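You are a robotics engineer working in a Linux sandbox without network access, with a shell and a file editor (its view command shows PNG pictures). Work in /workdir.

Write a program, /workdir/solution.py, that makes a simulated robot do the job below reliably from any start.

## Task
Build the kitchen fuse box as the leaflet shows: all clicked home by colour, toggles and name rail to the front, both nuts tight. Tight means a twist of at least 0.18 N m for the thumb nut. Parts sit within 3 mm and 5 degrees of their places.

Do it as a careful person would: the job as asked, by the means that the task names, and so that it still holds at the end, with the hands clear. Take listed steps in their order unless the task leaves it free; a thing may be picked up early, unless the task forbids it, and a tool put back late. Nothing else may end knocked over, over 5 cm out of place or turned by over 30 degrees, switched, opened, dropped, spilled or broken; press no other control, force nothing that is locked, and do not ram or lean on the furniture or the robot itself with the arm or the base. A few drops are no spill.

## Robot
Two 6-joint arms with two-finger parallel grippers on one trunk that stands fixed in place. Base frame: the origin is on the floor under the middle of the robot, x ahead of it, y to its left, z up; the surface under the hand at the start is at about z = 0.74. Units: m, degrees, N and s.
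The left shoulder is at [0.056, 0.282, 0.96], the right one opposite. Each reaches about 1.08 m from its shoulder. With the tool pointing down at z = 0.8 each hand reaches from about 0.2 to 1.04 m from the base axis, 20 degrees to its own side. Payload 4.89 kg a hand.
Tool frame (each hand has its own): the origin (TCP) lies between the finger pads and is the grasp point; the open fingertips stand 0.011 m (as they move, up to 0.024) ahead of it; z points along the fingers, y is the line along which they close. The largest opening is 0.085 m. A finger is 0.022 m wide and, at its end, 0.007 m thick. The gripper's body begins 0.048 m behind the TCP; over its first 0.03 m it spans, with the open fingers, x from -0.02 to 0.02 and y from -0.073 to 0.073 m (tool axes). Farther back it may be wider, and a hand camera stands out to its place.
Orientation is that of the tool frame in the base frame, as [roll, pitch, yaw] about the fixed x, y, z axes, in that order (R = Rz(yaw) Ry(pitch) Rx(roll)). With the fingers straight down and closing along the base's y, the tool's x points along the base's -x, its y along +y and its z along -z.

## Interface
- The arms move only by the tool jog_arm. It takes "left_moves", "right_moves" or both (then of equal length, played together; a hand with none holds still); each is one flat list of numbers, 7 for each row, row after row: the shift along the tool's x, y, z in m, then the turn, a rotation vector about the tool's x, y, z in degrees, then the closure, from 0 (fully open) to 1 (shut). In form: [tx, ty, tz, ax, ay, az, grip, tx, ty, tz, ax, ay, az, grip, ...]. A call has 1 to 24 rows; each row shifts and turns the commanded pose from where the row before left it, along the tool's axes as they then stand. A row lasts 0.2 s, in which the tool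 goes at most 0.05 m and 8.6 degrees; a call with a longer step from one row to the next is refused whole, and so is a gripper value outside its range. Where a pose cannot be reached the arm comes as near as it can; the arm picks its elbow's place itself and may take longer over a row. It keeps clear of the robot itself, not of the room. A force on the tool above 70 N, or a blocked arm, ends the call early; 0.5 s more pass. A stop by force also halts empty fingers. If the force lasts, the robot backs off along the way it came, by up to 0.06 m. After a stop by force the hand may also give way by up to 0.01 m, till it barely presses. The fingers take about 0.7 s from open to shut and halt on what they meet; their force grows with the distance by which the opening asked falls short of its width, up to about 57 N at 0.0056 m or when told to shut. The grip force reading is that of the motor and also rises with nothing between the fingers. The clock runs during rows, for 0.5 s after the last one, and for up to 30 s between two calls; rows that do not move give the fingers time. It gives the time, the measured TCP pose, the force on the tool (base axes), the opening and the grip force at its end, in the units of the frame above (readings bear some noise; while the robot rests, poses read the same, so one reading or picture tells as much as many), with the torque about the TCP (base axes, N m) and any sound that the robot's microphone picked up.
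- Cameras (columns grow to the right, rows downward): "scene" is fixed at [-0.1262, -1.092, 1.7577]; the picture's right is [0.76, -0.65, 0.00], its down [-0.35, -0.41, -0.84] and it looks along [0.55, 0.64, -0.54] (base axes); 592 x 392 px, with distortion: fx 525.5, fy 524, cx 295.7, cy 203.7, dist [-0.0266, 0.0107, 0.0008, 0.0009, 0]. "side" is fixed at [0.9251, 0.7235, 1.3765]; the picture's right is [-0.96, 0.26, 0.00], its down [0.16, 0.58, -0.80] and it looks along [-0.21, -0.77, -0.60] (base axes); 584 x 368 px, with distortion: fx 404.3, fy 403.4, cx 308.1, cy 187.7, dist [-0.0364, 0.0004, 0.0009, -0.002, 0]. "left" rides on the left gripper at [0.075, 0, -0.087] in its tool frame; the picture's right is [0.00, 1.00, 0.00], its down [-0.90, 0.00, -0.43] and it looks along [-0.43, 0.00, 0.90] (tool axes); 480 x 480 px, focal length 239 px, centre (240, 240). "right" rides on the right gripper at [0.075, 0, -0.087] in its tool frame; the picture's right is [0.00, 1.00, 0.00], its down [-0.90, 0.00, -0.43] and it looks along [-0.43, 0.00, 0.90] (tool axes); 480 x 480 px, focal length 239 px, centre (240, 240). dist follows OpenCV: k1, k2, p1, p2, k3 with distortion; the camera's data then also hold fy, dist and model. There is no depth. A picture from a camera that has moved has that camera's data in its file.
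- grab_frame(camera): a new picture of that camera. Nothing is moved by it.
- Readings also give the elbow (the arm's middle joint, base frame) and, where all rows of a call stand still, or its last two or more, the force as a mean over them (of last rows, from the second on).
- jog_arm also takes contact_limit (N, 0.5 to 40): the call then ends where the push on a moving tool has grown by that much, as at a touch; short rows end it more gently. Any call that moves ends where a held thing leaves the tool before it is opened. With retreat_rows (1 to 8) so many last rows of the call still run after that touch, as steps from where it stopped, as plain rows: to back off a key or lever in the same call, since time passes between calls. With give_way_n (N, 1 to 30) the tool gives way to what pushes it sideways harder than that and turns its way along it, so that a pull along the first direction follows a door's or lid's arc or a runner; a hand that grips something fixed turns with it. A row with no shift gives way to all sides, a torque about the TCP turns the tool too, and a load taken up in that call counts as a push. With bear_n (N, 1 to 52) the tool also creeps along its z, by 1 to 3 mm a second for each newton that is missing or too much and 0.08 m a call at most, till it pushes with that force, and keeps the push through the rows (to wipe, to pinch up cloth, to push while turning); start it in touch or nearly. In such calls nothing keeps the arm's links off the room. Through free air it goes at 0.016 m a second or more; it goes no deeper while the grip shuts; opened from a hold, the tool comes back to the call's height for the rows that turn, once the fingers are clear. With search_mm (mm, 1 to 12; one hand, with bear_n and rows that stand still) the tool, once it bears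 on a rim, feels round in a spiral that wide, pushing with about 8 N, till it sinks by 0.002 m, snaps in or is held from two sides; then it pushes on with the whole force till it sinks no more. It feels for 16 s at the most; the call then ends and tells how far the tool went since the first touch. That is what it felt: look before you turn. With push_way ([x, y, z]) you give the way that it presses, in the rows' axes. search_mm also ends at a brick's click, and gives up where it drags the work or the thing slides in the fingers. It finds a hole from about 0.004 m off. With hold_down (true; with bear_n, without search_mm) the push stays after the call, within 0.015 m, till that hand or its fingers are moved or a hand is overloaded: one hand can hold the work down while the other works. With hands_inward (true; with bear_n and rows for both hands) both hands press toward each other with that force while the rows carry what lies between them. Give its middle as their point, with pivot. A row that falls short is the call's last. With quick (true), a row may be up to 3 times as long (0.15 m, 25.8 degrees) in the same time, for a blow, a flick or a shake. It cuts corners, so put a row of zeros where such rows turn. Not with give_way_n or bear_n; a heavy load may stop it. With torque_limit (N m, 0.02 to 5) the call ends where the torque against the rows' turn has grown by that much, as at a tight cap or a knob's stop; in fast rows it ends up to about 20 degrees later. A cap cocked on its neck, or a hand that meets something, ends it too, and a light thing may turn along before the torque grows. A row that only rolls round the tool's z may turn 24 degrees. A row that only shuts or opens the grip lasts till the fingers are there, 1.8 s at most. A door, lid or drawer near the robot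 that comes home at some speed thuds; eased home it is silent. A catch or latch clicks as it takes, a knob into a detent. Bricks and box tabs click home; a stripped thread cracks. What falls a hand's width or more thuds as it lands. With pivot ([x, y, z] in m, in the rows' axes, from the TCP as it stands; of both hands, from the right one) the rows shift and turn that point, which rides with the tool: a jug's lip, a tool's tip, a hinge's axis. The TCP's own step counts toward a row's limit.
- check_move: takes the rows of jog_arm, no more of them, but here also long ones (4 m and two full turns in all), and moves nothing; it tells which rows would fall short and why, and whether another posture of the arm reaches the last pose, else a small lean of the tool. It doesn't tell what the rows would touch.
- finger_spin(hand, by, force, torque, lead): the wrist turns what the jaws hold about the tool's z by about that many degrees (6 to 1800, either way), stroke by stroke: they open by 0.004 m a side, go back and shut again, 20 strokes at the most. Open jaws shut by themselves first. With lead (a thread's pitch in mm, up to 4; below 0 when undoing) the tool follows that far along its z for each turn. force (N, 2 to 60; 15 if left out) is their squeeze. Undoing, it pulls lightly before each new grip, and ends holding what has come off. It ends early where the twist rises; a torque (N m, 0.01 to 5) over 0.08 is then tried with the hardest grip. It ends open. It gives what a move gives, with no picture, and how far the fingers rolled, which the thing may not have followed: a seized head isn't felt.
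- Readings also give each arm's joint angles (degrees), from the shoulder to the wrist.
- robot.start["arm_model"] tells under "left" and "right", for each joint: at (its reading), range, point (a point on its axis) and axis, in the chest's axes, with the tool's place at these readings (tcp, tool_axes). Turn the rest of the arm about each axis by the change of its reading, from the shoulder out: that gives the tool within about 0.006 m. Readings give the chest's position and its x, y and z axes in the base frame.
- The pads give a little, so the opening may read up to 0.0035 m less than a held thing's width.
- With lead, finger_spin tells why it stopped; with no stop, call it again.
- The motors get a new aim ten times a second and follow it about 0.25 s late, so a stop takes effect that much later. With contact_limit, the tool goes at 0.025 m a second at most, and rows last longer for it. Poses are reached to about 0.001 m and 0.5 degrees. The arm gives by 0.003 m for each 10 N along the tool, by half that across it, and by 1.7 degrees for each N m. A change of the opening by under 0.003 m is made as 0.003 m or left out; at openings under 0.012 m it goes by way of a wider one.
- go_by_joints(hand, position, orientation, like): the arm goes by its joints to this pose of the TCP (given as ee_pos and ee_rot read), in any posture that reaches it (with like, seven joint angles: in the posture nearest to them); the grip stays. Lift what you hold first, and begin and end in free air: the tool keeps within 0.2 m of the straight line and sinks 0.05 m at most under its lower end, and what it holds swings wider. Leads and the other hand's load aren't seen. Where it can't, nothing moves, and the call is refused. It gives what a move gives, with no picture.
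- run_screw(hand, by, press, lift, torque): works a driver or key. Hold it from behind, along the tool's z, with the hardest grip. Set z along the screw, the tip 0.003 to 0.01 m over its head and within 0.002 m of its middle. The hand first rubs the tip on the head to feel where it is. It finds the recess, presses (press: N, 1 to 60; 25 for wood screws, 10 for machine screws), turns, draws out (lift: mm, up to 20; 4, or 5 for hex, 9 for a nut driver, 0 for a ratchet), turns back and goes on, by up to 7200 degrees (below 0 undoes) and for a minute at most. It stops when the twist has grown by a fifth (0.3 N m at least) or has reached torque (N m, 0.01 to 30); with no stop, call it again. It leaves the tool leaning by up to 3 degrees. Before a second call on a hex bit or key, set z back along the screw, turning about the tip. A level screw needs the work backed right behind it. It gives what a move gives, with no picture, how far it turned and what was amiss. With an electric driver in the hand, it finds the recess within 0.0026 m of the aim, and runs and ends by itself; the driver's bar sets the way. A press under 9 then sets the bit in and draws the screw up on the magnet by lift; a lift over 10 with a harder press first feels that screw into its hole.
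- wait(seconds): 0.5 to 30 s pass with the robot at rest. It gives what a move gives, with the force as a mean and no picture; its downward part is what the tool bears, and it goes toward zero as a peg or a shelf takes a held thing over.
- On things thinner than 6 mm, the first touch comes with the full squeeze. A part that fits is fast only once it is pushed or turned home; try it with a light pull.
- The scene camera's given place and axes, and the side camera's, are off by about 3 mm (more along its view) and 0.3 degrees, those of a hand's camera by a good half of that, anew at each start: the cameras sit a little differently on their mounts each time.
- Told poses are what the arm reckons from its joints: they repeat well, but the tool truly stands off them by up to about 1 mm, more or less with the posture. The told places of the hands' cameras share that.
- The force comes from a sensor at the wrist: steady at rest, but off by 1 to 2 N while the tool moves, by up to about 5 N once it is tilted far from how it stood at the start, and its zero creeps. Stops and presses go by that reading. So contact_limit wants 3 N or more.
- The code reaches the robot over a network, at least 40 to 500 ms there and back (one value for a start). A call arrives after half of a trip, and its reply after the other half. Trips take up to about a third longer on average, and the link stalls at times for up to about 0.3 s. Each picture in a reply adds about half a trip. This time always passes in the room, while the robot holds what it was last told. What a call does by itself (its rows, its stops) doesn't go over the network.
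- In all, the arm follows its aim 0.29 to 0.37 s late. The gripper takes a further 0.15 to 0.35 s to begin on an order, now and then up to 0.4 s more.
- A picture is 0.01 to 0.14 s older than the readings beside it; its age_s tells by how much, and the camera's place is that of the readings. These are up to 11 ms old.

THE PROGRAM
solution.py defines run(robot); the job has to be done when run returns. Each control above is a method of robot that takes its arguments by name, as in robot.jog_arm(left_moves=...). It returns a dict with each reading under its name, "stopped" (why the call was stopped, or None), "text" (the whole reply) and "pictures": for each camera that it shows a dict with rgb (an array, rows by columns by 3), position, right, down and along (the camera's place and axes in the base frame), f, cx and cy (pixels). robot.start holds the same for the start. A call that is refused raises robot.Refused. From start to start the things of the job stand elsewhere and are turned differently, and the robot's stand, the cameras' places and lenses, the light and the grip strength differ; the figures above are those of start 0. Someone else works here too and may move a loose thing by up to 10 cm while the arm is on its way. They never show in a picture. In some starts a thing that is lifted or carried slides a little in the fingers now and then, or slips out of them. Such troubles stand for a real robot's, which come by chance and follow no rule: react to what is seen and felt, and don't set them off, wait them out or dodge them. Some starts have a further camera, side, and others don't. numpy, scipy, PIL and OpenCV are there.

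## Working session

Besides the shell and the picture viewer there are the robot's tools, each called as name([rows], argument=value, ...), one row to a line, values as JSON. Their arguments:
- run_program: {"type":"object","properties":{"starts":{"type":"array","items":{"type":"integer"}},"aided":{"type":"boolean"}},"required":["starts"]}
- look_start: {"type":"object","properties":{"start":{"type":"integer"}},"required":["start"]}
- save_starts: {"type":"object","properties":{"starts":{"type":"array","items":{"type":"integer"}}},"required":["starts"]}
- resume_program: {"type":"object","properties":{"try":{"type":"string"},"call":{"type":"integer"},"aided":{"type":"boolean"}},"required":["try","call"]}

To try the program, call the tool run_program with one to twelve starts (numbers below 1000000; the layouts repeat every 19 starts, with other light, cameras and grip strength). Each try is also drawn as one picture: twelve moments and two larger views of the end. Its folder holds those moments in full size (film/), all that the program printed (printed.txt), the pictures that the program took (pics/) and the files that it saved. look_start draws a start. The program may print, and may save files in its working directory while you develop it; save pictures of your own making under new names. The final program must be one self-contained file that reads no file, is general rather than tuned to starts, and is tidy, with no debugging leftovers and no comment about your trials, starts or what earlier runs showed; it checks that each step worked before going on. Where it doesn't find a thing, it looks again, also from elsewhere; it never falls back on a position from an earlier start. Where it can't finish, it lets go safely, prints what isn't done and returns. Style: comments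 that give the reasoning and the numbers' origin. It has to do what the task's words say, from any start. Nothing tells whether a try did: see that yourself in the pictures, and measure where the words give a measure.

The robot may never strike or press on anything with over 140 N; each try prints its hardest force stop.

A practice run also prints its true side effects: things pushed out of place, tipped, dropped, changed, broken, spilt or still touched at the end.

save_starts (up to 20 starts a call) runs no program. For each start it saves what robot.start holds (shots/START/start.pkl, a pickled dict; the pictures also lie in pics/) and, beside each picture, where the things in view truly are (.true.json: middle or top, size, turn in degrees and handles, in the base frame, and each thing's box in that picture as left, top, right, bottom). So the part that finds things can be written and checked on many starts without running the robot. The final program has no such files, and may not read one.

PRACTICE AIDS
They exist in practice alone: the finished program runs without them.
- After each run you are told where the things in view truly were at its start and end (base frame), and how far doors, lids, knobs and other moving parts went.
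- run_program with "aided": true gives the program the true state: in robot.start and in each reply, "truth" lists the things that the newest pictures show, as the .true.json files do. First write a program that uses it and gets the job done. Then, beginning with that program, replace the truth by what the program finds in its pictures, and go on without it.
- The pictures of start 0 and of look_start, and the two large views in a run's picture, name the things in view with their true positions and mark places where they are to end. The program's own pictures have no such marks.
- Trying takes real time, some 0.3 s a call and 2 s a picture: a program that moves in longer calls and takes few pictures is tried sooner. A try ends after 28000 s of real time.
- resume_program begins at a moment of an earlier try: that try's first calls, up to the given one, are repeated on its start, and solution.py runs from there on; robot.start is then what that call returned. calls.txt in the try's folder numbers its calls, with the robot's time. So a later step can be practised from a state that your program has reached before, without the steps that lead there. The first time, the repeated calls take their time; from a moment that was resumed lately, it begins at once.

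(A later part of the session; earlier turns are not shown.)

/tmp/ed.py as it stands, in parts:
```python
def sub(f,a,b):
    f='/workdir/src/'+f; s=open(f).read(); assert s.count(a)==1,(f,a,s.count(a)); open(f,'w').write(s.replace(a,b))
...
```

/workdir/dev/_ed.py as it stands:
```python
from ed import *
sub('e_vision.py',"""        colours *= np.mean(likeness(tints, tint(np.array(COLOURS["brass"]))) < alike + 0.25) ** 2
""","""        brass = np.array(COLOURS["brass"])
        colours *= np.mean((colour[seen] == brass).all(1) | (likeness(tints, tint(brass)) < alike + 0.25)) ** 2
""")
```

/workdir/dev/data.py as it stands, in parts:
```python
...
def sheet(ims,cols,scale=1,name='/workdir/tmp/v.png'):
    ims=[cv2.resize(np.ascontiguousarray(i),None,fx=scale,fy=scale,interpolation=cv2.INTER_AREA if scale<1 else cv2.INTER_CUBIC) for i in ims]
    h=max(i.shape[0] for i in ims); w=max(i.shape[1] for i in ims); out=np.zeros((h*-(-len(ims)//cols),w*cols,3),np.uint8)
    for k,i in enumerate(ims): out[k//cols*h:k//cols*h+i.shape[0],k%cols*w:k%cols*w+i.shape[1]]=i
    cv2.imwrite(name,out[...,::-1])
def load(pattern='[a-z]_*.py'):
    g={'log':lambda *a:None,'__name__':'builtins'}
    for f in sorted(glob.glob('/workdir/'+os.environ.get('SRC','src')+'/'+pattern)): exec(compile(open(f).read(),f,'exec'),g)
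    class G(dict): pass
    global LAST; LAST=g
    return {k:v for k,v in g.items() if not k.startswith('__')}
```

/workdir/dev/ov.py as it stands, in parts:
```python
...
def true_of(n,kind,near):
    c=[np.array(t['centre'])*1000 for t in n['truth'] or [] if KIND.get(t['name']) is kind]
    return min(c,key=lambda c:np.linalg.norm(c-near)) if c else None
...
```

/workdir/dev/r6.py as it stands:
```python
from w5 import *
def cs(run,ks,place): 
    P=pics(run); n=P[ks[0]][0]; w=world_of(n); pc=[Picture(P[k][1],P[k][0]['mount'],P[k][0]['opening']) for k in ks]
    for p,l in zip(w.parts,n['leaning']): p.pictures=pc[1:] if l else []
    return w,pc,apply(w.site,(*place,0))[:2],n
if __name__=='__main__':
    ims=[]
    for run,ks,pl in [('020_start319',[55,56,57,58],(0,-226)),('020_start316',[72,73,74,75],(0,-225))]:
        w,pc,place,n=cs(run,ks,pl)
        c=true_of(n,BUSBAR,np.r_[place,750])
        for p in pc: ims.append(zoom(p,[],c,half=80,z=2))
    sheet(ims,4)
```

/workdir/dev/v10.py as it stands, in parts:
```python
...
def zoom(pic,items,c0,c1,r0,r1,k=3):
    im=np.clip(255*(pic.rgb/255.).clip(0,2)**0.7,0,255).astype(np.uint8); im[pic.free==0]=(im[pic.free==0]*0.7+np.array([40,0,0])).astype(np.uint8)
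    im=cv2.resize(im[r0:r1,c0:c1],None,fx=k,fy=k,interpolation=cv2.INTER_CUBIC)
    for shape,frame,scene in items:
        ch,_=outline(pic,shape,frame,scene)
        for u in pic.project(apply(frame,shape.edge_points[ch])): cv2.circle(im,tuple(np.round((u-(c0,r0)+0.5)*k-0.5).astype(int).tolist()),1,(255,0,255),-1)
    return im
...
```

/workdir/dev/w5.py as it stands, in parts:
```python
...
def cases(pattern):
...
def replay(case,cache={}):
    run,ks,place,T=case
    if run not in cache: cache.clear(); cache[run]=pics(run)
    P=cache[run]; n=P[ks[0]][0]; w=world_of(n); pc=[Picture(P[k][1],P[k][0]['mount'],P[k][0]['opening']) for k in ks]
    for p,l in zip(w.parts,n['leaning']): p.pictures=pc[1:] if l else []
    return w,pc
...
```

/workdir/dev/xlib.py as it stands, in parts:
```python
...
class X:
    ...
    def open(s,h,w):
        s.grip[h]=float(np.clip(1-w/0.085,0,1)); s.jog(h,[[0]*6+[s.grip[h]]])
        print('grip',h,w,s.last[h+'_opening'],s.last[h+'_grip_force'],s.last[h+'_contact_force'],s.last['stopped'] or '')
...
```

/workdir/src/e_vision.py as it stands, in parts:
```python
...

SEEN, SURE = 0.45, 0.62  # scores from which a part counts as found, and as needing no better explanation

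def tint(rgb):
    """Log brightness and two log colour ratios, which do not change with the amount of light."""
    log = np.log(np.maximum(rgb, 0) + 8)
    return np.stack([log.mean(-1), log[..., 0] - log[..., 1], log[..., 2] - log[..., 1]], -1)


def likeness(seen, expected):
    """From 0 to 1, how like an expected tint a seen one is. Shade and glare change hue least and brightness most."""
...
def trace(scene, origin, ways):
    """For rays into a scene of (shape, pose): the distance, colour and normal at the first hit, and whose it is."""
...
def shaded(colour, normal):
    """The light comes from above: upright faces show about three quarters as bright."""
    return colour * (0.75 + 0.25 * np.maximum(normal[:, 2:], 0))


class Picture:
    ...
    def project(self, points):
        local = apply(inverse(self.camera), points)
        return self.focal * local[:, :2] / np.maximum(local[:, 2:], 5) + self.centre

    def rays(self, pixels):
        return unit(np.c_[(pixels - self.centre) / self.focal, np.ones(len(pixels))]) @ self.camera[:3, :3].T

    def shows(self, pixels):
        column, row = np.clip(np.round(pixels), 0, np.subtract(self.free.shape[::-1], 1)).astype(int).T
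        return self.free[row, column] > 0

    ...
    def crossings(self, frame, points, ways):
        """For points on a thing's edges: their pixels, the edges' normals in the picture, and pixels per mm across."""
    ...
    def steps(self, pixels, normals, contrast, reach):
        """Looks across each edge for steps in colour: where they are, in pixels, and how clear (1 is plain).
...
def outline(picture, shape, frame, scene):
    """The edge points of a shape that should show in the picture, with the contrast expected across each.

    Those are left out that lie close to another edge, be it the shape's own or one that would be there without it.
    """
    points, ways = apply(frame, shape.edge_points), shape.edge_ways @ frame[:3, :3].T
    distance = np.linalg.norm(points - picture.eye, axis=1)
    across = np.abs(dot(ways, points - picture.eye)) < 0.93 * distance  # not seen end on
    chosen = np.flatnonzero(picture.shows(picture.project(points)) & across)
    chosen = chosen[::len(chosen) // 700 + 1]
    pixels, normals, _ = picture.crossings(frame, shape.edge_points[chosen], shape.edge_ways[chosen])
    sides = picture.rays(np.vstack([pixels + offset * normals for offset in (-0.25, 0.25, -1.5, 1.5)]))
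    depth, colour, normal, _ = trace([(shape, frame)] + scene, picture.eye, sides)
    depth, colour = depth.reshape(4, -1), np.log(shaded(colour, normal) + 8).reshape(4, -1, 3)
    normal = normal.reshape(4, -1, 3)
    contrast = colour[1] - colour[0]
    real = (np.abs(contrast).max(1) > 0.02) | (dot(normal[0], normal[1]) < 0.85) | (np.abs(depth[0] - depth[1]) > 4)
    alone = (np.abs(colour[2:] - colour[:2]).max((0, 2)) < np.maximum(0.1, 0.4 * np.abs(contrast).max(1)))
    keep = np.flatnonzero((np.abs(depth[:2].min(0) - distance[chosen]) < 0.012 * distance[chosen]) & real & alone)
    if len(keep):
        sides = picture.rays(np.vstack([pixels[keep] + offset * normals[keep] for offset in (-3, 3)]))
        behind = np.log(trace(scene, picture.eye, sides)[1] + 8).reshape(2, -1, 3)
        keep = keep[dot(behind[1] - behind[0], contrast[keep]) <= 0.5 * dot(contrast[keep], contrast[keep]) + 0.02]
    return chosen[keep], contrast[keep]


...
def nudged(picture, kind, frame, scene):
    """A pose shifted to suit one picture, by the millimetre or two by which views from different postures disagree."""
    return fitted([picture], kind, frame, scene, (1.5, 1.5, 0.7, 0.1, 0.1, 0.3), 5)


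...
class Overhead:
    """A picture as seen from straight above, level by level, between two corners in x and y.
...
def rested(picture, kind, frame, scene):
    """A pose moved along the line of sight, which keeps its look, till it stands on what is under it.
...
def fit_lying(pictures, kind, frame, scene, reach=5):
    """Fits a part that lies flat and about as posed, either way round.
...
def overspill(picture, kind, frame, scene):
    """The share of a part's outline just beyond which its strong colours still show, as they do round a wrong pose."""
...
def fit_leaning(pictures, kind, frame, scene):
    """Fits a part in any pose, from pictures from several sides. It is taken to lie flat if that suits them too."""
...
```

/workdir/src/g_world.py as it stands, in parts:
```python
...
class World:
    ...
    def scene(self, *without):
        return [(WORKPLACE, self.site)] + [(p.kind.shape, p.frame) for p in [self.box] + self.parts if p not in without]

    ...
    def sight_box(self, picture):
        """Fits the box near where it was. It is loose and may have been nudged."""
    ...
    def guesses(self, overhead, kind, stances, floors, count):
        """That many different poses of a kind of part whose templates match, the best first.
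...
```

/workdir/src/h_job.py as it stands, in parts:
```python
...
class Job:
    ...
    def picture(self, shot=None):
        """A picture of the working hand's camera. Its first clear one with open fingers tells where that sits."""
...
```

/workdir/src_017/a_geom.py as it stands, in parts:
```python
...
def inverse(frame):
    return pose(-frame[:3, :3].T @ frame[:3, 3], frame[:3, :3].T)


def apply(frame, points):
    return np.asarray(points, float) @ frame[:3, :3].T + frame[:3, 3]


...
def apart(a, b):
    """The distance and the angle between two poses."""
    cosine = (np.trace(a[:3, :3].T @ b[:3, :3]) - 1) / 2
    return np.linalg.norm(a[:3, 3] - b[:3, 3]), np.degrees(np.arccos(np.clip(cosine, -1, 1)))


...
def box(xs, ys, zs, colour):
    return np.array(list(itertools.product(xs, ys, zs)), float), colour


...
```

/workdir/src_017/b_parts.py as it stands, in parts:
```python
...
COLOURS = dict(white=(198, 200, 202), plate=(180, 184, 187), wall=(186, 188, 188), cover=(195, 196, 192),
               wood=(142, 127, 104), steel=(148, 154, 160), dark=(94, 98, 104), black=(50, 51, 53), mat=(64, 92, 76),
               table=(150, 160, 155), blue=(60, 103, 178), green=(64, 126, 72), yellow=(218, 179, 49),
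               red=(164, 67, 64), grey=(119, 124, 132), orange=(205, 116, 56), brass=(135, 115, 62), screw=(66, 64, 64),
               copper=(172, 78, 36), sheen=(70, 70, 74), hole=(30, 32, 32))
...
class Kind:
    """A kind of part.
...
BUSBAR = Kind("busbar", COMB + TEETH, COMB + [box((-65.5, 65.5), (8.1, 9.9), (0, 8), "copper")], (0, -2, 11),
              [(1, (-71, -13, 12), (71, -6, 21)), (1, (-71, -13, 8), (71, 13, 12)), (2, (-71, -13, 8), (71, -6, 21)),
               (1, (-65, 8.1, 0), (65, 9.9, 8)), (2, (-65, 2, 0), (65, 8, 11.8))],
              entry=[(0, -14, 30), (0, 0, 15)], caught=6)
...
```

View /workdir/tmp/v.png

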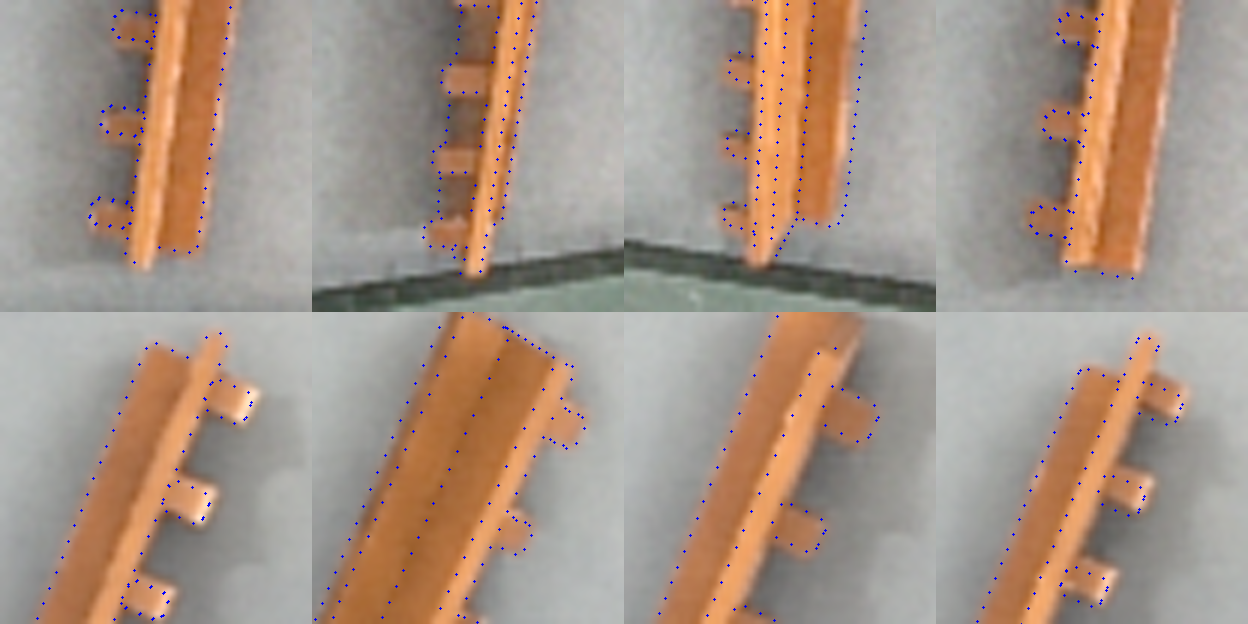

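```bash
cd /workdir/dev; export OMP_NUM_THREADS=1 OPENBLAS_NUM_THREADS=1; cat > r9.py <<'E'
from r6 import *
def parts_of(picture,kind,frame,scene):
    shape=kind.shape
    corners = picture.project(apply(frame, shape.corners))
    low, high = np.maximum(corners.min(0), -200), np.minimum(corners.max(0), 700)
    chosen, contrast = outline(picture, shape, frame, scene)
    grid = np.stack(np.meshgrid(*np.linspace(low, high, 34).T), -1).reshape(-1, 2)
    depth, colour, normal, owner = trace([(kind.plain, frame)], picture.eye, picture.rays(grid))
    seen = np.flatnonzero(owner == 0)
    tints = picture.tints(grid[seen])
    alike = likeness(tints, tint(shaded(colour[seen], normal[seen])))
    m, material, counts = np.unique(colour[seen] @ (1, 1e3, 1e6), return_inverse=True, return_counts=True)
    pixels, normals, _ = picture.crossings(frame, shape.edge_points[chosen], shape.edge_ways[chosen])
    place, clearness = picture.steps(pixels, normals, contrast, 2)
    e=(np.minimum(1, 2 * clearness) * np.exp(-0.5 * (place / 0.8) ** 2)).max(1); wt=np.clip(np.linalg.norm(contrast, axis=1) / 0.6, 0.15, 1)
    P=shape.edge_points[chosen]; teeth=P[:,2]<7.9
    out='col %s | edges %.2f: '%(np.round(np.bincount(material, alike) / counts,2),np.average(e,weights=wt))
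    G=collections.defaultdict(list)
    for p,a,b,pl,cl in zip(P,e,wt,place,clearness): G['teeth' if 8<p[1]<10 and p[2]<8.1 else 'end' if abs(p[0])>71 else '%.0f,%.0f'%(p[1],p[2])].append((a,b,pl[cl.argmax()]))
    for k,v in G.items():
        v=np.array(v); out+=' %s w%.0f e%.2f'%(k,v[:,1].sum(),np.average(v[:,0],weights=v[:,1]))
    return out
if __name__=='__main__':
  for run,ks,pl in [('020_start319',[55,56,57,58],(0,-226)),('020_start316',[72,73,74,75],(0,-225))]:
    w,pc,place,n=cs(run,ks,pl); c=true_of(n,BUSBAR,np.r_[place,750])
    ov_=Overhead(pc[0],place-170,place+170,w.scene()); scene=w.scene()
    for f in w.guesses(ov_,BUSBAR,range(5),(-5,30,75),10)[:2]:
        s,_,g=fit_leaning(pc,BUSBAR,f,scene); print(g[2,:3])
        for p in pc:
            v=nudged(p,BUSBAR,g,scene); print(' %.2f o%.2f'%(v.score,overspill(p,BUSBAR,v.frame,scene)),parts_of(p,BUSBAR,v.frame,scene))
E
python r9.py; sed -n 20,94p ../src/b_parts.py | grep -n "Shape\|spacing\|plain"
```

```text
[0. 1. 0.]
 0.44 o0.17 col [0.6 0.7] | edges 0.53:  13,8 w46 e0.41 end w8 e0.57 -6,21 w47 e0.59 teeth w128 e0.56
 0.58 o0.11 col [0.6 0.7] | edges 0.70:  end w10 e0.74 13,8 w24 e0.46 -13,8 w31 e0.81 13,12 w9 e0.61 -6,21 w47 e0.98 teeth w38 e0.44
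 0.50 o0.16 col [0.6 0.7] | edges 0.62:  13,8 w42 e0.62 end w18 e0.33 13,12 w34 e0.85 -6,12 w36 e0.16 -13,21 w47 e0.69 -6,21 w9 e0.80 teeth w56 e0.75
 0.45 o0.19 col [0.6 0.7] | edges 0.55:  13,8 w46 e0.46 end w13 e0.83 13,12 w1 e0.86 -6,21 w1 e0.53 teeth w98 e0.55
[ 0.  -0.9  0.4]
 0.65 o0.32 col [0.7] | edges 0.76:  -13,8 w47 e0.92 end w12 e0.42 -13,21 w20 e0.15 -6,21 w47 e0.95
 0.25 o0.39 col [0.4 0.5] | edges 0.35:  -13,8 w44 e0.38 end w8 e0.31 -13,21 w46 e0.07 teeth w64 e0.55
 0.73 o0.30 col [0.8] | edges 0.81:  end w18 e0.50 teeth w1 e0.94 -13,8 w46 e0.87 13,12 w47 e0.97 -13,21 w19 e0.89 -6,21 w10 e0.19
 0.67 o0.18 col [0.7] | edges 0.78:  -13,8 w47 e0.91 end w15 e0.68 -13,21 w19 e0.12 -6,21 w47 e0.93
[-0.  1. -0.]
 0.34 o0.23 col [0.5 0.6] | edges 0.44:  13,8 w46 e0.27 end w8 e0.74 13,12 w2 e0.33 -6,21 w47 e0.25 teeth w131 e0.55
 0.60 o0.05 col [0.5 0.7] | edges 0.74:  end w28 e0.83 13,8 w44 e0.55 13,12 w35 e0.99 -6,12 w36 e0.58 -13,21 w47 e0.65 -6,21 w35 e0.67 teeth w54 e0.92
 0.63 o0.10 col [0.6 0.7] | edges 0.76:  13,8 w17 e0.88 end w14 e0.77 13,12 w10 e0.93 -6,21 w47 e0.73 teeth w79 e0.72
 0.33 o0.22 col [0.5 0.6] | edges 0.43:  end w11 e0.55 13,8 w14 e0.22 13,12 w10 e0.30 -6,21 w47 e0.14 teeth w113 e0.57
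[ 0.  -0.9  0.4]
 0.56 o0.39 col [0.7] | edges 0.69:  -13,8 w47 e0.86 end w12 e0.24 -13,21 w20 e0.03 -6,21 w47 e0.90
 0.51 o0.16 col [0.7] | edges 0.59:  -13,8 w46 e0.27 end w19 e0.82 13,12 w47 e0.97 -13,21 w20 e0.39 -6,21 w9 e0.17
 0.45 o0.14 col [0.6 0.7] | edges 0.55:  -13,8 w34 e0.76 end w21 e0.30 teeth w17 e0.82 13,12 w2 e0.01 -13,21 w19 e0.45 -6,21 w47 e0.46
 0.48 o0.15 col [0.1 0.7] | edges 0.63:  -13,8 w35 e0.74 end w10 e0.46 -13,21 w19 e0.28 -6,21 w47 e0.72 teeth w16 e0.70
47:    shape: its looks. plain: the same without details too small to show their colour. bulk: its outer form, for
57:        self.shape = Shape(solids)
58:        self.plain = Shape([solid for solid in solids if solid[1] != "screw"])
59:        self.bulk = Shape(bulk or solids, spacing=7)
```

```bash
cd /workdir/dev; export OMP_NUM_THREADS=1 OPENBLAS_NUM_THREADS=1; cat > r8.py <<'E'
from r6 import *
ims=[]
run='020_start319'
w,pc,place,n=cs(run,[55,56,57,58],(0,-226)); scene=w.scene()
f=w.guesses(Overhead(pc[0],place-170,place+170,w.scene()),BUSBAR,range(5),(-5,30,75),10)[0]
s,_,g=fit_leaning(pc,BUSBAR,f,scene)
_,pc2,_,_=cs(run,[61,67,74,81],(0,0))
for p in pc2:
    v=fit_lying([p],BUSBAR,g,scene,7); print('%.2f'%v.score,(inverse(g)@v.frame)[:3,3],np.linalg.norm(p.eye-g[:3,3]))
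    ims.append(zoom(p,[(BUSBAR.shape,v.frame,scene,(0,0,255))],apply(g,(-30,0,10)),half=52,z=5))
sheet(ims,2)
E
python r8.py
```

```text
0.57 [ 2.4  0.2 -3.2] 201.53327033496902
0.51 [-0.4  0.  17.8] 186.33583172484137
0.60 [ 0.5  0.1 -2.7] 200.1923295015601
0.57 [ 2.   0.2 -3.1] 201.18157808239746
```

View /workdir/tmp/v.png

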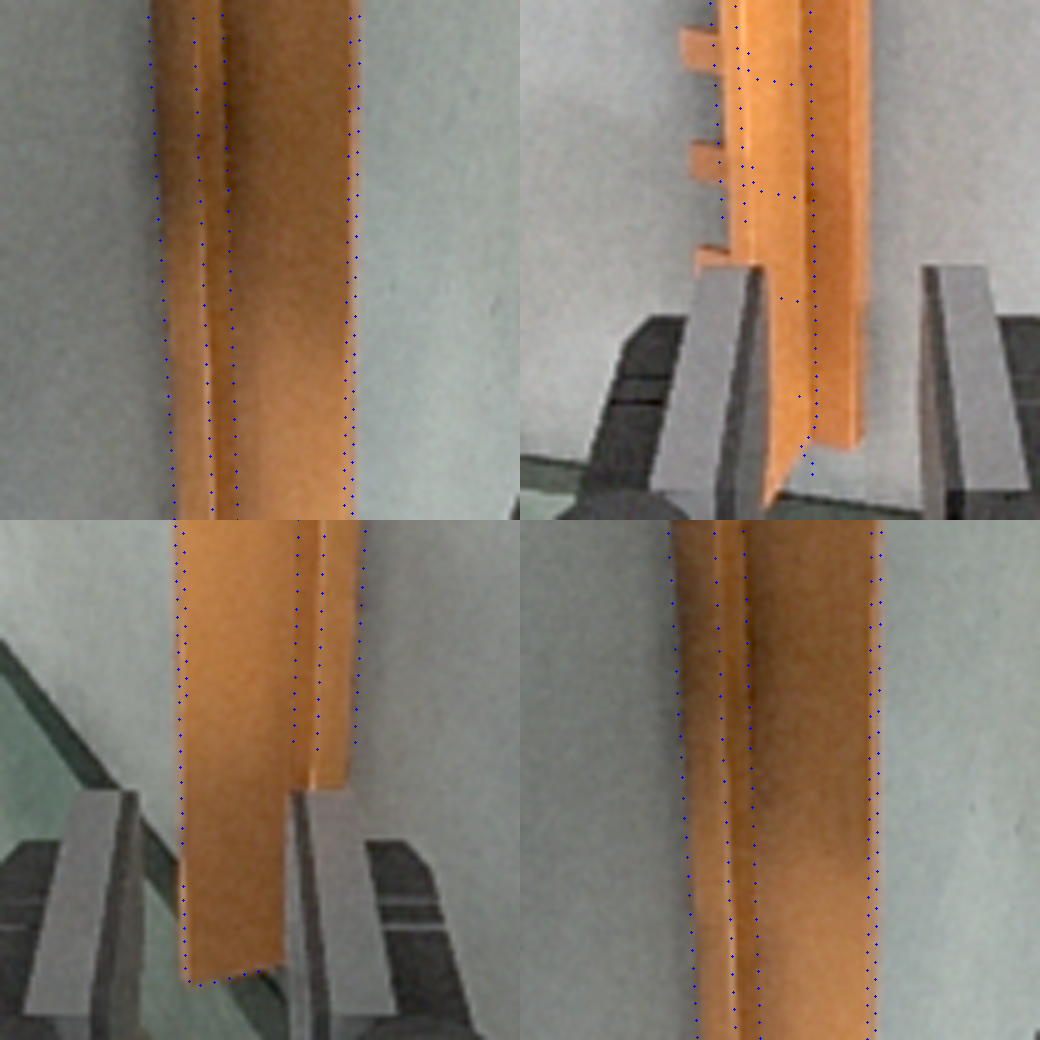

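```bash
cd /workdir/dev; export OMP_NUM_THREADS=1 OPENBLAS_NUM_THREADS=1; sed -n 8,14p ../src/b_parts.py; cat > r9.py <<'E'
from r6 import *
def recall(picture, kind, frame, scene, show=False):
    corners = picture.project(apply(frame, kind.shape.corners))
    low, high = np.maximum(corners.min(0) - 14, 0), np.minimum(corners.max(0) + 14, 479)
    grid = np.random.default_rng(0).uniform(low, high, (3000, 2))
    tints = picture.tints(grid)
    orange = likeness(tints * (0.3, 1, 1), tint(0.85 * np.array(COLOURS["orange"])) * (0.3, 1, 1))
    pick = (orange > 0.5) & picture.shows(grid)
    g, t, o = grid[pick], tints[pick], orange[pick]
    if not len(g): return 1, 0
    _, colour, normal, owner = trace([(kind.plain, frame)] + scene, picture.eye, picture.rays(g))
    bad = (owner != 0) & (likeness(t * (0.3, 1, 1), tint(shaded(colour, normal)) * (0.3, 1, 1)) < o - 0.2)
    return 1 - bad.sum() / max(1, (bad | (owner == 0)).sum()), len(g)
if __name__=='__main__':
  for run,ks,pl in [('020_start319',[55,56,57,58],(0,-226)),('020_start316',[72,73,74,75],(0,-225))]:
    w,pc,place,n=cs(run,ks,pl); c=true_of(n,BUSBAR,np.r_[place,750])
    ov_=Overhead(pc[0],place-170,place+170,w.scene()); scene=w.scene()
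    for f in w.guesses(ov_,BUSBAR,range(5),(-5,30,75),10)[:5]:
        s,_,g=fit_leaning(pc,BUSBAR,f,scene); o=str(g[2,:3])
        for p in pc:
            v=nudged(p,BUSBAR,g,scene); o+=' | %.2f o%.2f r%.2f %d'%(v.score,overspill(p,BUSBAR,v.frame,scene),*recall(p,BUSBAR,v.frame,scene))
        print(o)
E
python r9.py
```

```text
# What the cameras show for each material in middling light, on a face that looks up.
COLOURS = dict(white=(198, 200, 202), plate=(180, 184, 187), wall=(186, 188, 188), cover=(195, 196, 192),
               wood=(142, 127, 104), steel=(148, 154, 160), dark=(94, 98, 104), black=(50, 51, 53), mat=(64, 92, 76),
               table=(150, 160, 155), blue=(60, 103, 178), green=(64, 126, 72), yellow=(218, 179, 49),
               red=(164, 67, 64), grey=(119, 124, 132), orange=(205, 116, 56), brass=(135, 115, 62), screw=(66, 64, 64),
               copper=(172, 78, 36), sheen=(70, 70, 74), hole=(30, 32, 32))
ROW = ["yellow", "blue", "blue", "grey", "grey", "red"]  # the breakers after the leakage switch, as on the leaflet
[0. 1. 0.] | 0.44 o0.17 r0.93 531 | 0.58 o0.11 r0.98 449 | 0.50 o0.16 r0.95 729 | 0.45 o0.19 r0.93 522
[ 0.  -0.9  0.4] | 0.65 o0.32 r0.90 563 | 0.25 o0.39 r0.73 423 | 0.73 o0.30 r0.87 814 | 0.67 o0.18 r0.90 561
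[-0.   0.2 -1. ] | 0.37 o0.02 r0.99 523 | 0.25 o0.06 r0.93 425 | 0.47 o0.09 r0.98 767 | 0.36 o0.01 r0.97 529
[-0. -0.  1.] | 0.26 o0.03 r0.99 494 | 0.24 o0.06 r0.97 372 | 0.38 o0.08 r0.96 742 | 0.29 o0.01 r0.98 499
[0. 0. 1.] | 0.41 o0.02 r0.98 500 | 0.28 o0.04 r0.99 409 | 0.34 o0.09 r0.98 734 | 0.38 o0.02 r0.98 512
[-0.  1. -0.] | 0.34 o0.23 r0.87 318 | 0.60 o0.05 r0.98 477 | 0.63 o0.10 r0.97 327 | 0.33 o0.22 r0.90 302
[ 0.  -0.9  0.4] | 0.56 o0.39 r0.92 311 | 0.51 o0.16 r0.93 481 | 0.45 o0.14 r0.90 326 | 0.48 o0.15 r0.92 301
[ 0.  -0.8 -0.6] | 0.59 o0.02 r0.98 322 | 0.66 o0.28 r0.64 513 | 0.57 o0.05 r0.94 319 | 0.54 o0.09 r0.98 297
[-0.   0.4  0.9] | 0.36 o0.01 r0.99 300 | 0.28 o0.45 r0.87 486 | 0.33 o0.05 r0.96 293 | 0.34 o0.02 r0.99 278
[-0. -0.  1.] | 0.31 o0.03 r1.00 295 | 0.40 o0.04 r0.98 477 | 0.28 o0.07 r0.97 293 | 0.32 o0.03 r1.00 277
```

```bash
cd /workdir/dev; export OMP_NUM_THREADS=1 OPENBLAS_NUM_THREADS=1; cp ../tmp/cases.pkl ../tmp/cases_old.pkl; python - <<'E'
from w5 import *
C=pickle.load(open('../tmp/cases.pkl','rb')); print(len(C))
N=cases('020_*'); C2=C+N; pickle.dump(C2,open('../tmp/cases.pkl','wb'))
for i,c in enumerate(C2):
    if i>=len(C) or any(t[0]=='busbar' for t in c[3]): print(i,c[0][9:],c[1][0],[(t[0],t[2]) for t in c[3]])
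E
```

```text
51
0 228 8 [('busbar', 20)]
6 229 8 [('busbar', 20)]
12 230 8 [('busbar', 20)]
36 242 12 [('busbar', 123)]
38 244 15 [('busbar', 20)]
51 304 9 [('thumb nut', 0)]
52 304 14 [('neutral bar', 27)]
53 304 24 [('earth bar', 0)]
54 304 28 [('earth leakage switch', 90)]
55 304 37 [('earth leakage switch', 7)]
56 304 53 [('blue breaker', 7)]
57 305 13 [('neutral bar', 90)]
58 305 19 [('neutral bar', 90)]
59 305 31 [('earth bar', 90)]
60 305 47 [('earth leakage switch', 0)]
61 305 55 [('yellow breaker', 0)]
62 305 60 [('yellow breaker', 7)]
63 305 68 [('blue breaker', 7)]
64 306 22 [('blue breaker', 7)]
65 306 30 [('grey breaker', 90)]
66 306 49 [('busbar', 20)]
67 307 8 [('earth leakage switch', 7)]
68 307 19 [('blue breaker', 7)]
69 307 36 [('red breaker', 7)]
70 307 44 [('busbar', 20)]
71 310 9 [('earth bar', 75)]
72 310 36 [('busbar', 20)]
73 310 44 [('cover', 11)]
74 310 53 [('thumb nut', 44)]
75 312 9 [('earth leakage switch', 90)]
76 312 17 [('neutral bar', 5)]
77 312 34 [('earth bar', 0)]
78 312 42 [('earth leakage switch', 7)]
79 312 58 [('blue breaker', 7)]
80 314 22 [('earth bar', 27)]
81 314 31 [('earth leakage switch', 7)]
82 314 39 [('yellow breaker', 7)]
83 314 47 [('blue breaker', 7)]
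84 315 17 [('earth leakage switch', 91)]
85 315 44 [('busbar', 20)]
86 316 37 [('blue breaker', 10)]
87 316 51 [('grey breaker', 7)]
88 316 59 [('red breaker', 7)]
89 316 67 [('busbar', 132)]
90 316 72 [('busbar', 90)]
91 317 8 [('earth leakage switch', 7)]
92 317 36 [('red breaker', 7)]
93 317 44 [('busbar', 90)]
94 317 49 [('busbar', 20)]
95 319 9 [('earth leakage switch', 7)]
96 319 17 [('yellow breaker', 7)]
97 319 37 [('red breaker', 7)]
98 319 45 [('earth bar', 90)]
99 319 50 [('busbar', 155)]
100 319 55 [('busbar', 90)]
101 319 88 [('busbar', 90)]
102 320 9 [('earth leakage switch', 90)]
103 320 53 [('thumb nut', 90)]
```

```bash
cd /workdir/dev; export OMP_NUM_THREADS=1 OPENBLAS_NUM_THREADS=1; cat > b1.py <<'E'
# busbar poses of the recorded cases -> tmp/bus.pkl
from w5 import *
C=pickle.load(open('../tmp/cases.pkl','rb')); out={}
for i in eval('['+sys.argv[1]+']'):
    w,pc=replay(C[i]); run,ks,place,T=C[i]; _,c,tilt=[t for t in T if t[0]=='busbar'][0]
    b=w.sight_box(pc[0])
    if b.share>.6 and b.score>.5: w.box.frame=b.frame
    scene=w.scene(); o=Overhead(pc[0],place-170,place+170,scene); R=[]
    for f in w.guesses(o,BUSBAR,range(5),(-5,30,75),10)+(w.guesses(o,BUSBAR,range(5,len(BUSBAR.stances)),(-5,30),12) if tilt not in (20,90,155) else []):
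        s,_,g=fit_leaning(pc,BUSBAR,f,scene); R.append((s,g,np.linalg.norm(apply(g,BUSBAR.shape.middle)-c),abs(np.degrees(np.arccos(np.clip(g[2,2],-1,1)))-tilt),apart(g,rested(pc[0],BUSBAR,g,scene))[0]))
    good=[r for r in R if r[2]<4.5 and r[3]<7]; bad=[r for r in R if (r[2]>6 or r[3]>10) and r[4]<7]
    gb=max(good,key=lambda r:r[0]) if good else None; bb=max(bad,key=lambda r:r[0]) if bad else None
    print(i,run[9:],tilt,'good',gb and ('%.2f'%gb[0],gb[1][2,:3]),'bad',bb and ('%.2f'%bb[0],bb[1][2,:3],round(bb[2])),flush=True)
    out[i]=R
pickle.dump(out,open('../tmp/bus%s.pkl'%sys.argv[2],'wb'))
E
python b1.py 0,6,12,36,38,66,70,72 a > ../tmp/o1.txt & python b1.py 85,89,90,93,94,99,100,101 b > ../tmp/o2.txt; wait; cat ../tmp/o1.txt ../tmp/o2.txt
```

```text
0 228 20 good ('0.77', array([0. , 0.4, 0.9])) bad ('0.54', array([0., 0., 1.]), 4)
6 229 20 good ('0.65', array([-0. ,  0.4,  0.9])) bad ('0.25', array([ 0. , -0.9,  0.4]), 17)
12 230 20 good ('0.64', array([0. , 0.3, 1. ])) bad ('0.17', array([-0. , -0.9,  0.4]), 10)
36 242 123 good ('0.67', array([ 0. , -0.8, -0.6])) bad ('0.47', array([0. , 0.3, 0.9]), 1)
38 244 20 good ('0.59', array([0. , 0.4, 0.9])) bad ('0.45', array([-0. , -0.4, -0.9]), 3)
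66 306 20 good ('0.62', array([-0. ,  0.4,  0.9])) bad ('0.43', array([-0. , -0.1,  1. ]), 16)
70 307 20 good ('0.63', array([0. , 0.4, 0.9])) bad ('0.61', array([0., 0., 1.]), 4)
72 310 20 good ('0.63', array([-0. ,  0.4,  0.9])) bad ('0.21', array([-0. , -0.9,  0.4]), 9)
85 315 20 good ('0.45', array([-0. ,  0.4,  0.9])) bad ('0.61', array([-0. , -0.1,  1. ]), 5)
89 316 132 good None bad ('0.57', array([ 0. , -0.3,  0.9]), 4)
90 316 90 good ('0.42', array([-0.,  1., -0.])) bad ('0.39', array([ 0. , -0.9,  0.4]), 3)
93 317 90 good ('0.61', array([-0.,  1., -0.])) bad ('0.37', array([-0.,  1.,  0.]), 36)
94 317 20 good ('0.65', array([-0. ,  0.4,  0.9])) bad ('0.50', array([-0.,  0.,  1.]), 4)
99 319 155 good ('0.72', array([-0. , -0.4, -0.9])) bad ('0.59', array([0. , 0.1, 1. ]), 3)
100 319 90 good ('0.41', array([0., 1., 0.])) bad ('0.41', array([ 0. , -0.9,  0.4]), 3)
101 319 90 good ('0.42', array([0., 1., 0.])) bad ('0.41', array([-0. , -0.9,  0.4]), 3)
```

```bash
cd /workdir/dev; export OMP_NUM_THREADS=1 OPENBLAS_NUM_THREADS=1; cat > b2.py <<'E'
from w5 import *
C=pickle.load(open('../tmp/cases.pkl','rb')); B={**pickle.load(open('../tmp/busa.pkl','rb')),**pickle.load(open('../tmp/busb.pkl','rb'))}
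D=[]
for i in (0,6,36,38,66,70,72,85,90,93,94,99,100):
    w,pc=replay(C[i]); b=w.sight_box(pc[0])
    if b.share>.6 and b.score>.5: w.box.frame=b.frame
    g=max([r for r in B[i] if r[2]<4.5 and r[3]<7],key=lambda r:r[0])[1]; D.append((i,pc,g,w.scene()))
def make(tw=2.5,y0=8.2,y1=9.8,tz=0,z0=8,z1=11.8,fy=13,ry0=-13,ry=-6.1,top=21,L=71.3):
    S=[box((-L,L),(-13,fy),(z0,z1),"orange"),box((-L,L),(ry0,ry),(z1,top),"orange")]+[box((x-tw,x+tw),(y0,y1),(tz,z0),"copper") for x in 18*np.arange(-3.5,4)]
    return Kind('b',S,None,(0,-2,11),[])
def val(k):
    out=[]
    for i,pc,g,scene in D:
        V=[nudged(p,k,g,scene) for p in pc]; out.append((np.mean([v.score for v in V]),np.mean([overspill(p,k,v.frame,scene) for p,v in zip(pc,V)])))
    return np.array(out)
if __name__=='__main__':
    base=eval('dict(%s)'%sys.argv[1])
    for ch in sys.argv[2:]:
        r=val(make(**{**base,**eval('dict(%s)'%ch)})); print('%-22s %.3f o%.3f'%(ch,*r.mean(0)),np.round(100*r[:,0]).astype(int),flush=True)
E
python b2.py "" "" tw=2.9 tw=2.1 tz=-0.8 tz=0.8 y0=7.5,y1=9.1 y0=8.9,y1=10.5 y0=7.8,y1=10.2 z0=7.4 z0=8.6 > ../tmp/o1.txt & python b2.py "" z1=11.2 z1=12.4 fy=12.4 fy=13.6 ry=-6.7 ry=-5.5 top=20.4 top=21.6 L=70.7 ry0=-12.4 > ../tmp/o2.txt; wait; cat ../tmp/o1.txt ../tmp/o2.txt
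```

```text
                       0.628 o0.051 [77 65 67 61 65 64 63 52 48 64 65 76 49]
tw=2.9                 0.628 o0.052 [77 65 65 61 65 64 63 53 48 63 65 77 50]
tw=2.1                 0.629 o0.055 [77 65 63 61 67 67 63 52 53 64 65 71 49]
tz=-0.8                0.604 o0.064 [75 64 64 64 64 62 63 43 41 56 63 75 50]
tz=0.8                 0.640 o0.049 [78 65 65 64 67 61 63 54 57 66 65 78 48]
y0=7.5,y1=9.1          0.630 o0.049 [78 65 63 64 68 62 63 54 47 64 67 76 48]
y0=8.9,y1=10.5         0.603 o0.082 [73 64 66 59 63 62 63 41 47 64 63 70 50]
y0=7.8,y1=10.2         0.607 o0.065 [74 64 64 60 64 63 63 43 47 63 62 74 49]
z0=7.4                 0.623 o0.037 [77 67 62 61 64 61 63 53 50 64 66 74 48]
z0=8.6                 0.618 o0.079 [75 64 68 61 66 66 61 44 44 62 63 77 51]
z1=11.2                0.620 o0.054 [76 64 67 61 64 61 61 54 46 63 65 76 49]
z1=12.4                0.629 o0.046 [78 66 67 61 65 64 68 51 47 61 63 76 50]
fy=12.4                0.620 o0.079 [73 60 69 61 65 66 65 44 49 64 63 77 49]
fy=13.6                0.621 o0.047 [74 68 63 62 58 57 72 54 46 64 65 76 49]
ry=-6.7                0.628 o0.053 [76 65 67 59 62 62 71 52 48 64 65 76 49]
ry=-5.5                0.621 o0.049 [76 64 67 62 62 61 62 53 46 64 65 76 49]
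top=20.4               0.644 o0.056 [79 65 69 63 68 66 64 53 53 65 64 78 51]
top=21.6               0.601 o0.051 [75 64 64 59 62 59 62 53 40 60 64 73 47]
L=70.7                 0.623 o0.051 [74 63 67 62 64 63 62 53 47 64 65 76 49]
ry0=-12.4              0.637 o0.058 [78 61 67 63 67 67 65 57 48 64 64 78 49]
```

```bash
cd /workdir/dev; export OMP_NUM_THREADS=1 OPENBLAS_NUM_THREADS=1; cat > b3.py <<'E'
from b2 import *
ims=[]
for i,pc,g,scene in D:
    if i in (85,90,100,93):
        p=pc[0]; v=nudged(p,BUSBAR,g,scene); mid=apply(g,(0,0,10)); half=32; z=8
        u=np.clip(np.round(p.project(np.array([mid]))[0]).astype(int),half,480-half); o=u-half
        t=tint(p.rgb)[o[1]:o[1]+2*half,o[0]:o[0]+2*half]; ch=np.clip((t[...,1]-t[...,2])*200,0,255).astype(np.uint8)
        a=zoom(p,[(BUSBAR.shape,v.frame,scene,(0,0,255))],mid,half,5)
        b=cv2.resize(np.dstack([ch]*3),None,fx=5,fy=5,interpolation=cv2.INTER_NEAREST)
        chn,_=outline(p,BUSBAR.shape,v.frame,scene)
        for q in p.project(apply(v.frame,BUSBAR.shape.edge_points[chn])): cv2.circle(b,tuple(np.round((q-o+0.5)*5-0.5).astype(int).tolist()),1,(255,0,0),-1)
        ims+= [a,b]
sheet(ims,4)
E
python b3.py
```

```text
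(no output)
```

View /workdir/tmp/v.png

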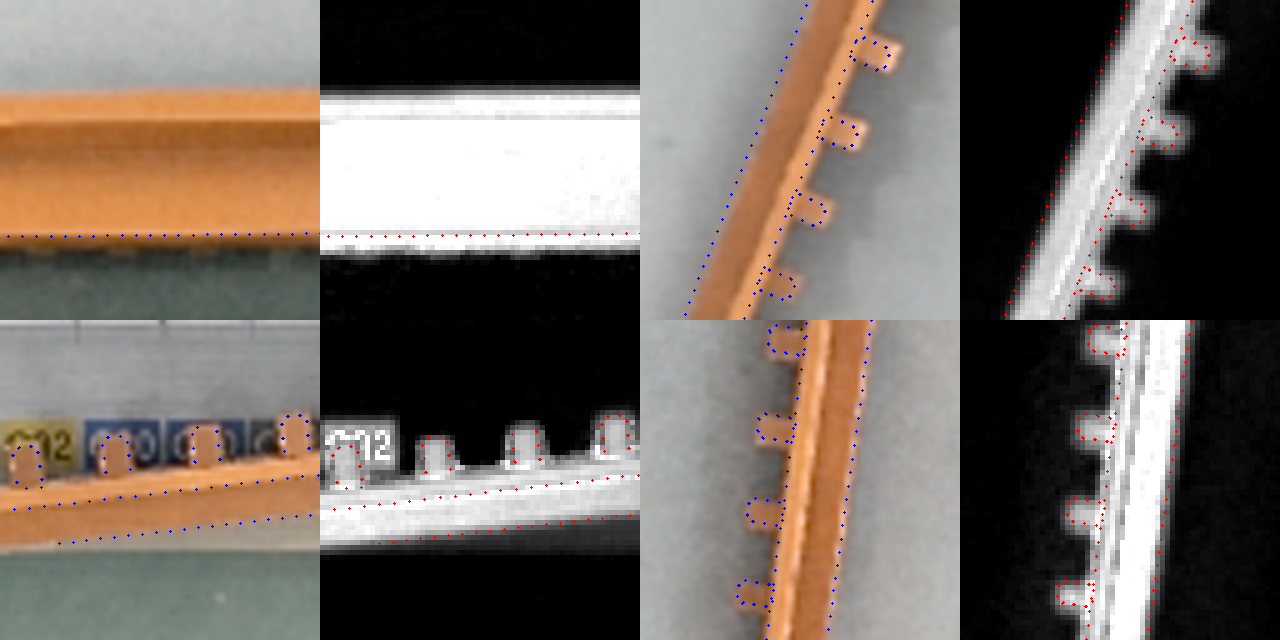

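```bash
cd /workdir/dev; export OMP_NUM_THREADS=1 OPENBLAS_NUM_THREADS=1; cat ed.py | head -20; cp -r ../src ../src_020; python - <<'E'
from _ed import *
sub('e_vision','''    return chosen[keep], contrast[keep]
''','''    # A shadow beside an edge can hide or turn round its step in brightness, so a strong step in hue goes before it.
    hue = contrast - contrast.mean(1, keepdims=True)
    return chosen[keep], np.where(np.linalg.norm(hue, axis=1, keepdims=True) > HUE, hue, contrast)[keep]
''')
sub('e_vision','''SEEN, SURE = 0.45''','''HUE = float(__import__("os").environ.get("HUE", 0.75))
SEEN, SURE = 0.45''')
E
python b1.py 0,6,12,36,38,66,70,72 c > ../tmp/o1.txt & python b1.py 85,89,90,93,94,99,100,101 d > ../tmp/o2.txt; wait; cat ../tmp/o1.txt ../tmp/o2.txt
```

```text
def sub(f,a,b):
    f='/workdir/src/'+f; s=open(f).read(); assert s.count(a)==1,(f,a,s.count(a)); open(f,'w').write(s.replace(a,b))
def between(f,a,b,new):
    f='/workdir/src/'+f; s=open(f).read(); assert s.count(a)==1,(f,a,s.count(a)); i=s.index(a); j=s.index(b,i) if b else len(s); open(f,'w').write(s[:i]+new+s[j:])
0 228 20 good ('0.77', array([0. , 0.4, 0.9])) bad ('0.54', array([0., 0., 1.]), 4)
6 229 20 good ('0.65', array([-0. ,  0.4,  0.9])) bad ('0.25', array([ 0. , -0.9,  0.4]), 17)
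12 230 20 good ('0.64', array([0. , 0.3, 1. ])) bad ('0.17', array([-0. , -0.9,  0.4]), 10)
36 242 123 good ('0.67', array([ 0. , -0.8, -0.6])) bad ('0.47', array([0. , 0.3, 0.9]), 1)
38 244 20 good ('0.59', array([0. , 0.4, 0.9])) bad ('0.45', array([-0. , -0.4, -0.9]), 3)
66 306 20 good ('0.62', array([-0. ,  0.4,  0.9])) bad ('0.43', array([-0. , -0.1,  1. ]), 16)
70 307 20 good ('0.63', array([0. , 0.4, 0.9])) bad ('0.61', array([0., 0., 1.]), 4)
72 310 20 good ('0.63', array([-0. ,  0.4,  0.9])) bad ('0.21', array([-0. , -0.9,  0.4]), 9)
85 315 20 good ('0.45', array([-0. ,  0.4,  0.9])) bad ('0.61', array([-0. , -0.1,  1. ]), 5)
89 316 132 good None bad ('0.57', array([ 0. , -0.3,  0.9]), 4)
90 316 90 good ('0.42', array([-0.,  1., -0.])) bad ('0.39', array([ 0. , -0.9,  0.4]), 3)
93 317 90 good ('0.61', array([-0.,  1., -0.])) bad ('0.37', array([-0.,  1.,  0.]), 36)
94 317 20 good ('0.65', array([-0. ,  0.4,  0.9])) bad ('0.50', array([-0.,  0.,  1.]), 4)
99 319 155 good ('0.72', array([-0. , -0.4, -0.9])) bad ('0.59', array([0. , 0.1, 1. ]), 3)
100 319 90 good ('0.41', array([0., 1., 0.])) bad ('0.41', array([ 0. , -0.9,  0.4]), 3)
101 319 90 good ('0.42', array([0., 1., 0.])) bad ('0.41', array([-0. , -0.9,  0.4]), 3)Traceback (most recent call last):
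  File "<stdin>", line 1, in <module>
  File "/workdir/dev/_ed.py", line 2, in <module>
    sub('e_vision.py',"""        colours *= np.mean(likeness(tints, tint(np.array(COLOURS["brass"]))) < alike + 0.25) ** 2
    ~~~^^^^^^^^^^^^^^^^^^^^^^^^^^^^^^^^^^^^^^^^^^^^^^^^^^^^^^^^^^^^^^^^^^^^^^^^^^^^^^^^^^^^^^^^^^^^^^^^^^^^^^^^^^^^^^^^^^^
    ""","""        brass = np.array(COLOURS["brass"])
    ^^^^^^^^^^^^^^^^^^^^^^^^^^^^^^^^^^^^^^^^^^^^^^^^^
            colours *= np.mean((colour[seen] == brass).all(1) | (likeness(tints, tint(brass)) < alike + 0.25)) ** 2
            ^^^^^^^^^^^^^^^^^^^^^^^^^^^^^^^^^^^^^^^^^^^^^^^^^^^^^^^^^^^^^^^^^^^^^^^^^^^^^^^^^^^^^^^^^^^^^^^^^^^^^^^
    """)
    ^^^^
  File "/workdir/dev/ed.py", line 2, in sub
    f='/workdir/src/'+f; s=open(f).read(); assert s.count(a)==1,(f,a,s.count(a)); open(f,'w').write(s.replace(a,b))
                                                  ^^^^^^^^^^^^^
AssertionError: ('/workdir/src/e_vision.py', '        colours *= np.mean(likeness(tints, tint(np.array(COLOURS["brass"]))) < alike + 0.25) ** 2\n', 0)
```

```bash
cd /workdir/dev; export OMP_NUM_THREADS=1 OPENBLAS_NUM_THREADS=1; diff -r ../src ../src_020 && rm _ed.py; python - <<'E'
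from ed import *
sub('e_vision.py','''    return chosen[keep], contrast[keep]
''','''    # A shadow beside an edge can hide or turn round its step in brightness, so a strong step in hue goes before it.
    hue = contrast - contrast.mean(1, keepdims=True)
    return chosen[keep], np.where(np.linalg.norm(hue, axis=1, keepdims=True) > HUE, hue, contrast)[keep]
''')
sub('e_vision.py','''SEEN, SURE = 0.45''','''HUE = float(__import__("os").environ.get("HUE", 0.75))
SEEN, SURE = 0.45''')
E
python b1.py 0,6,12,36,38,66,70,72 c > ../tmp/o1.txt & python b1.py 85,89,90,93,94,99,100,101 d > ../tmp/o2.txt; wait; cat ../tmp/o1.txt ../tmp/o2.txt | sed 's/array//g'
```

```text
0 228 20 good ('0.78', ([0. , 0.4, 0.9])) bad ('0.50', ([0., 0., 1.]), 4)
6 229 20 good ('0.78', ([0. , 0.4, 0.9])) bad ('0.58', ([ 0. , -0.1,  1. ]), 3)
12 230 20 good ('0.78', ([0. , 0.4, 0.9])) bad ('0.70', ([ 0. , -0.1,  1. ]), 3)
36 242 123 good ('0.68', ([ 0. , -0.8, -0.6])) bad ('0.46', ([-0. , -0.5,  0.8]), 4)
38 244 20 good ('0.60', ([0. , 0.4, 0.9])) bad ('0.53', ([ 0., -0.,  1.]), 4)
66 306 20 good ('0.44', ([0. , 0.4, 0.9])) bad ('0.41', ([0., 0., 1.]), 4)
70 307 20 good ('0.71', ([0. , 0.4, 0.9])) bad ('0.46', ([-0. ,  0.4,  0.9]), 19)
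72 310 20 good None bad ('0.60', ([0. , 0.1, 1. ]), 2)
85 315 20 good ('0.61', ([0. , 0.4, 0.9])) bad ('0.46', ([ 0. , -0.1,  1. ]), 4)
89 316 132 good None bad ('0.60', ([-0. , -0.4,  0.9]), 3)
90 316 90 good ('0.64', ([-0.,  1., -0.])) bad ('0.28', ([-0., -0.,  1.]), 4)
93 317 90 good ('0.64', ([ 0.,  1., -0.])) bad ('0.39', ([ 0.,  1., -0.]), 36)
94 317 20 good ('0.71', ([-0. ,  0.4,  0.9])) bad ('0.58', ([-0.,  0.,  1.]), 3)
99 319 155 good ('0.73', ([-0. , -0.4, -0.9])) bad ('0.57', ([0. , 0.1, 1. ]), 3)
100 319 90 good None bad ('0.44', ([-0. , -0.9,  0.4]), 5)
101 319 90 good ('0.64', ([ 0.,  1., -0.])) bad ('0.37', ([ 0. , -0.9,  0.4]), 5)
```

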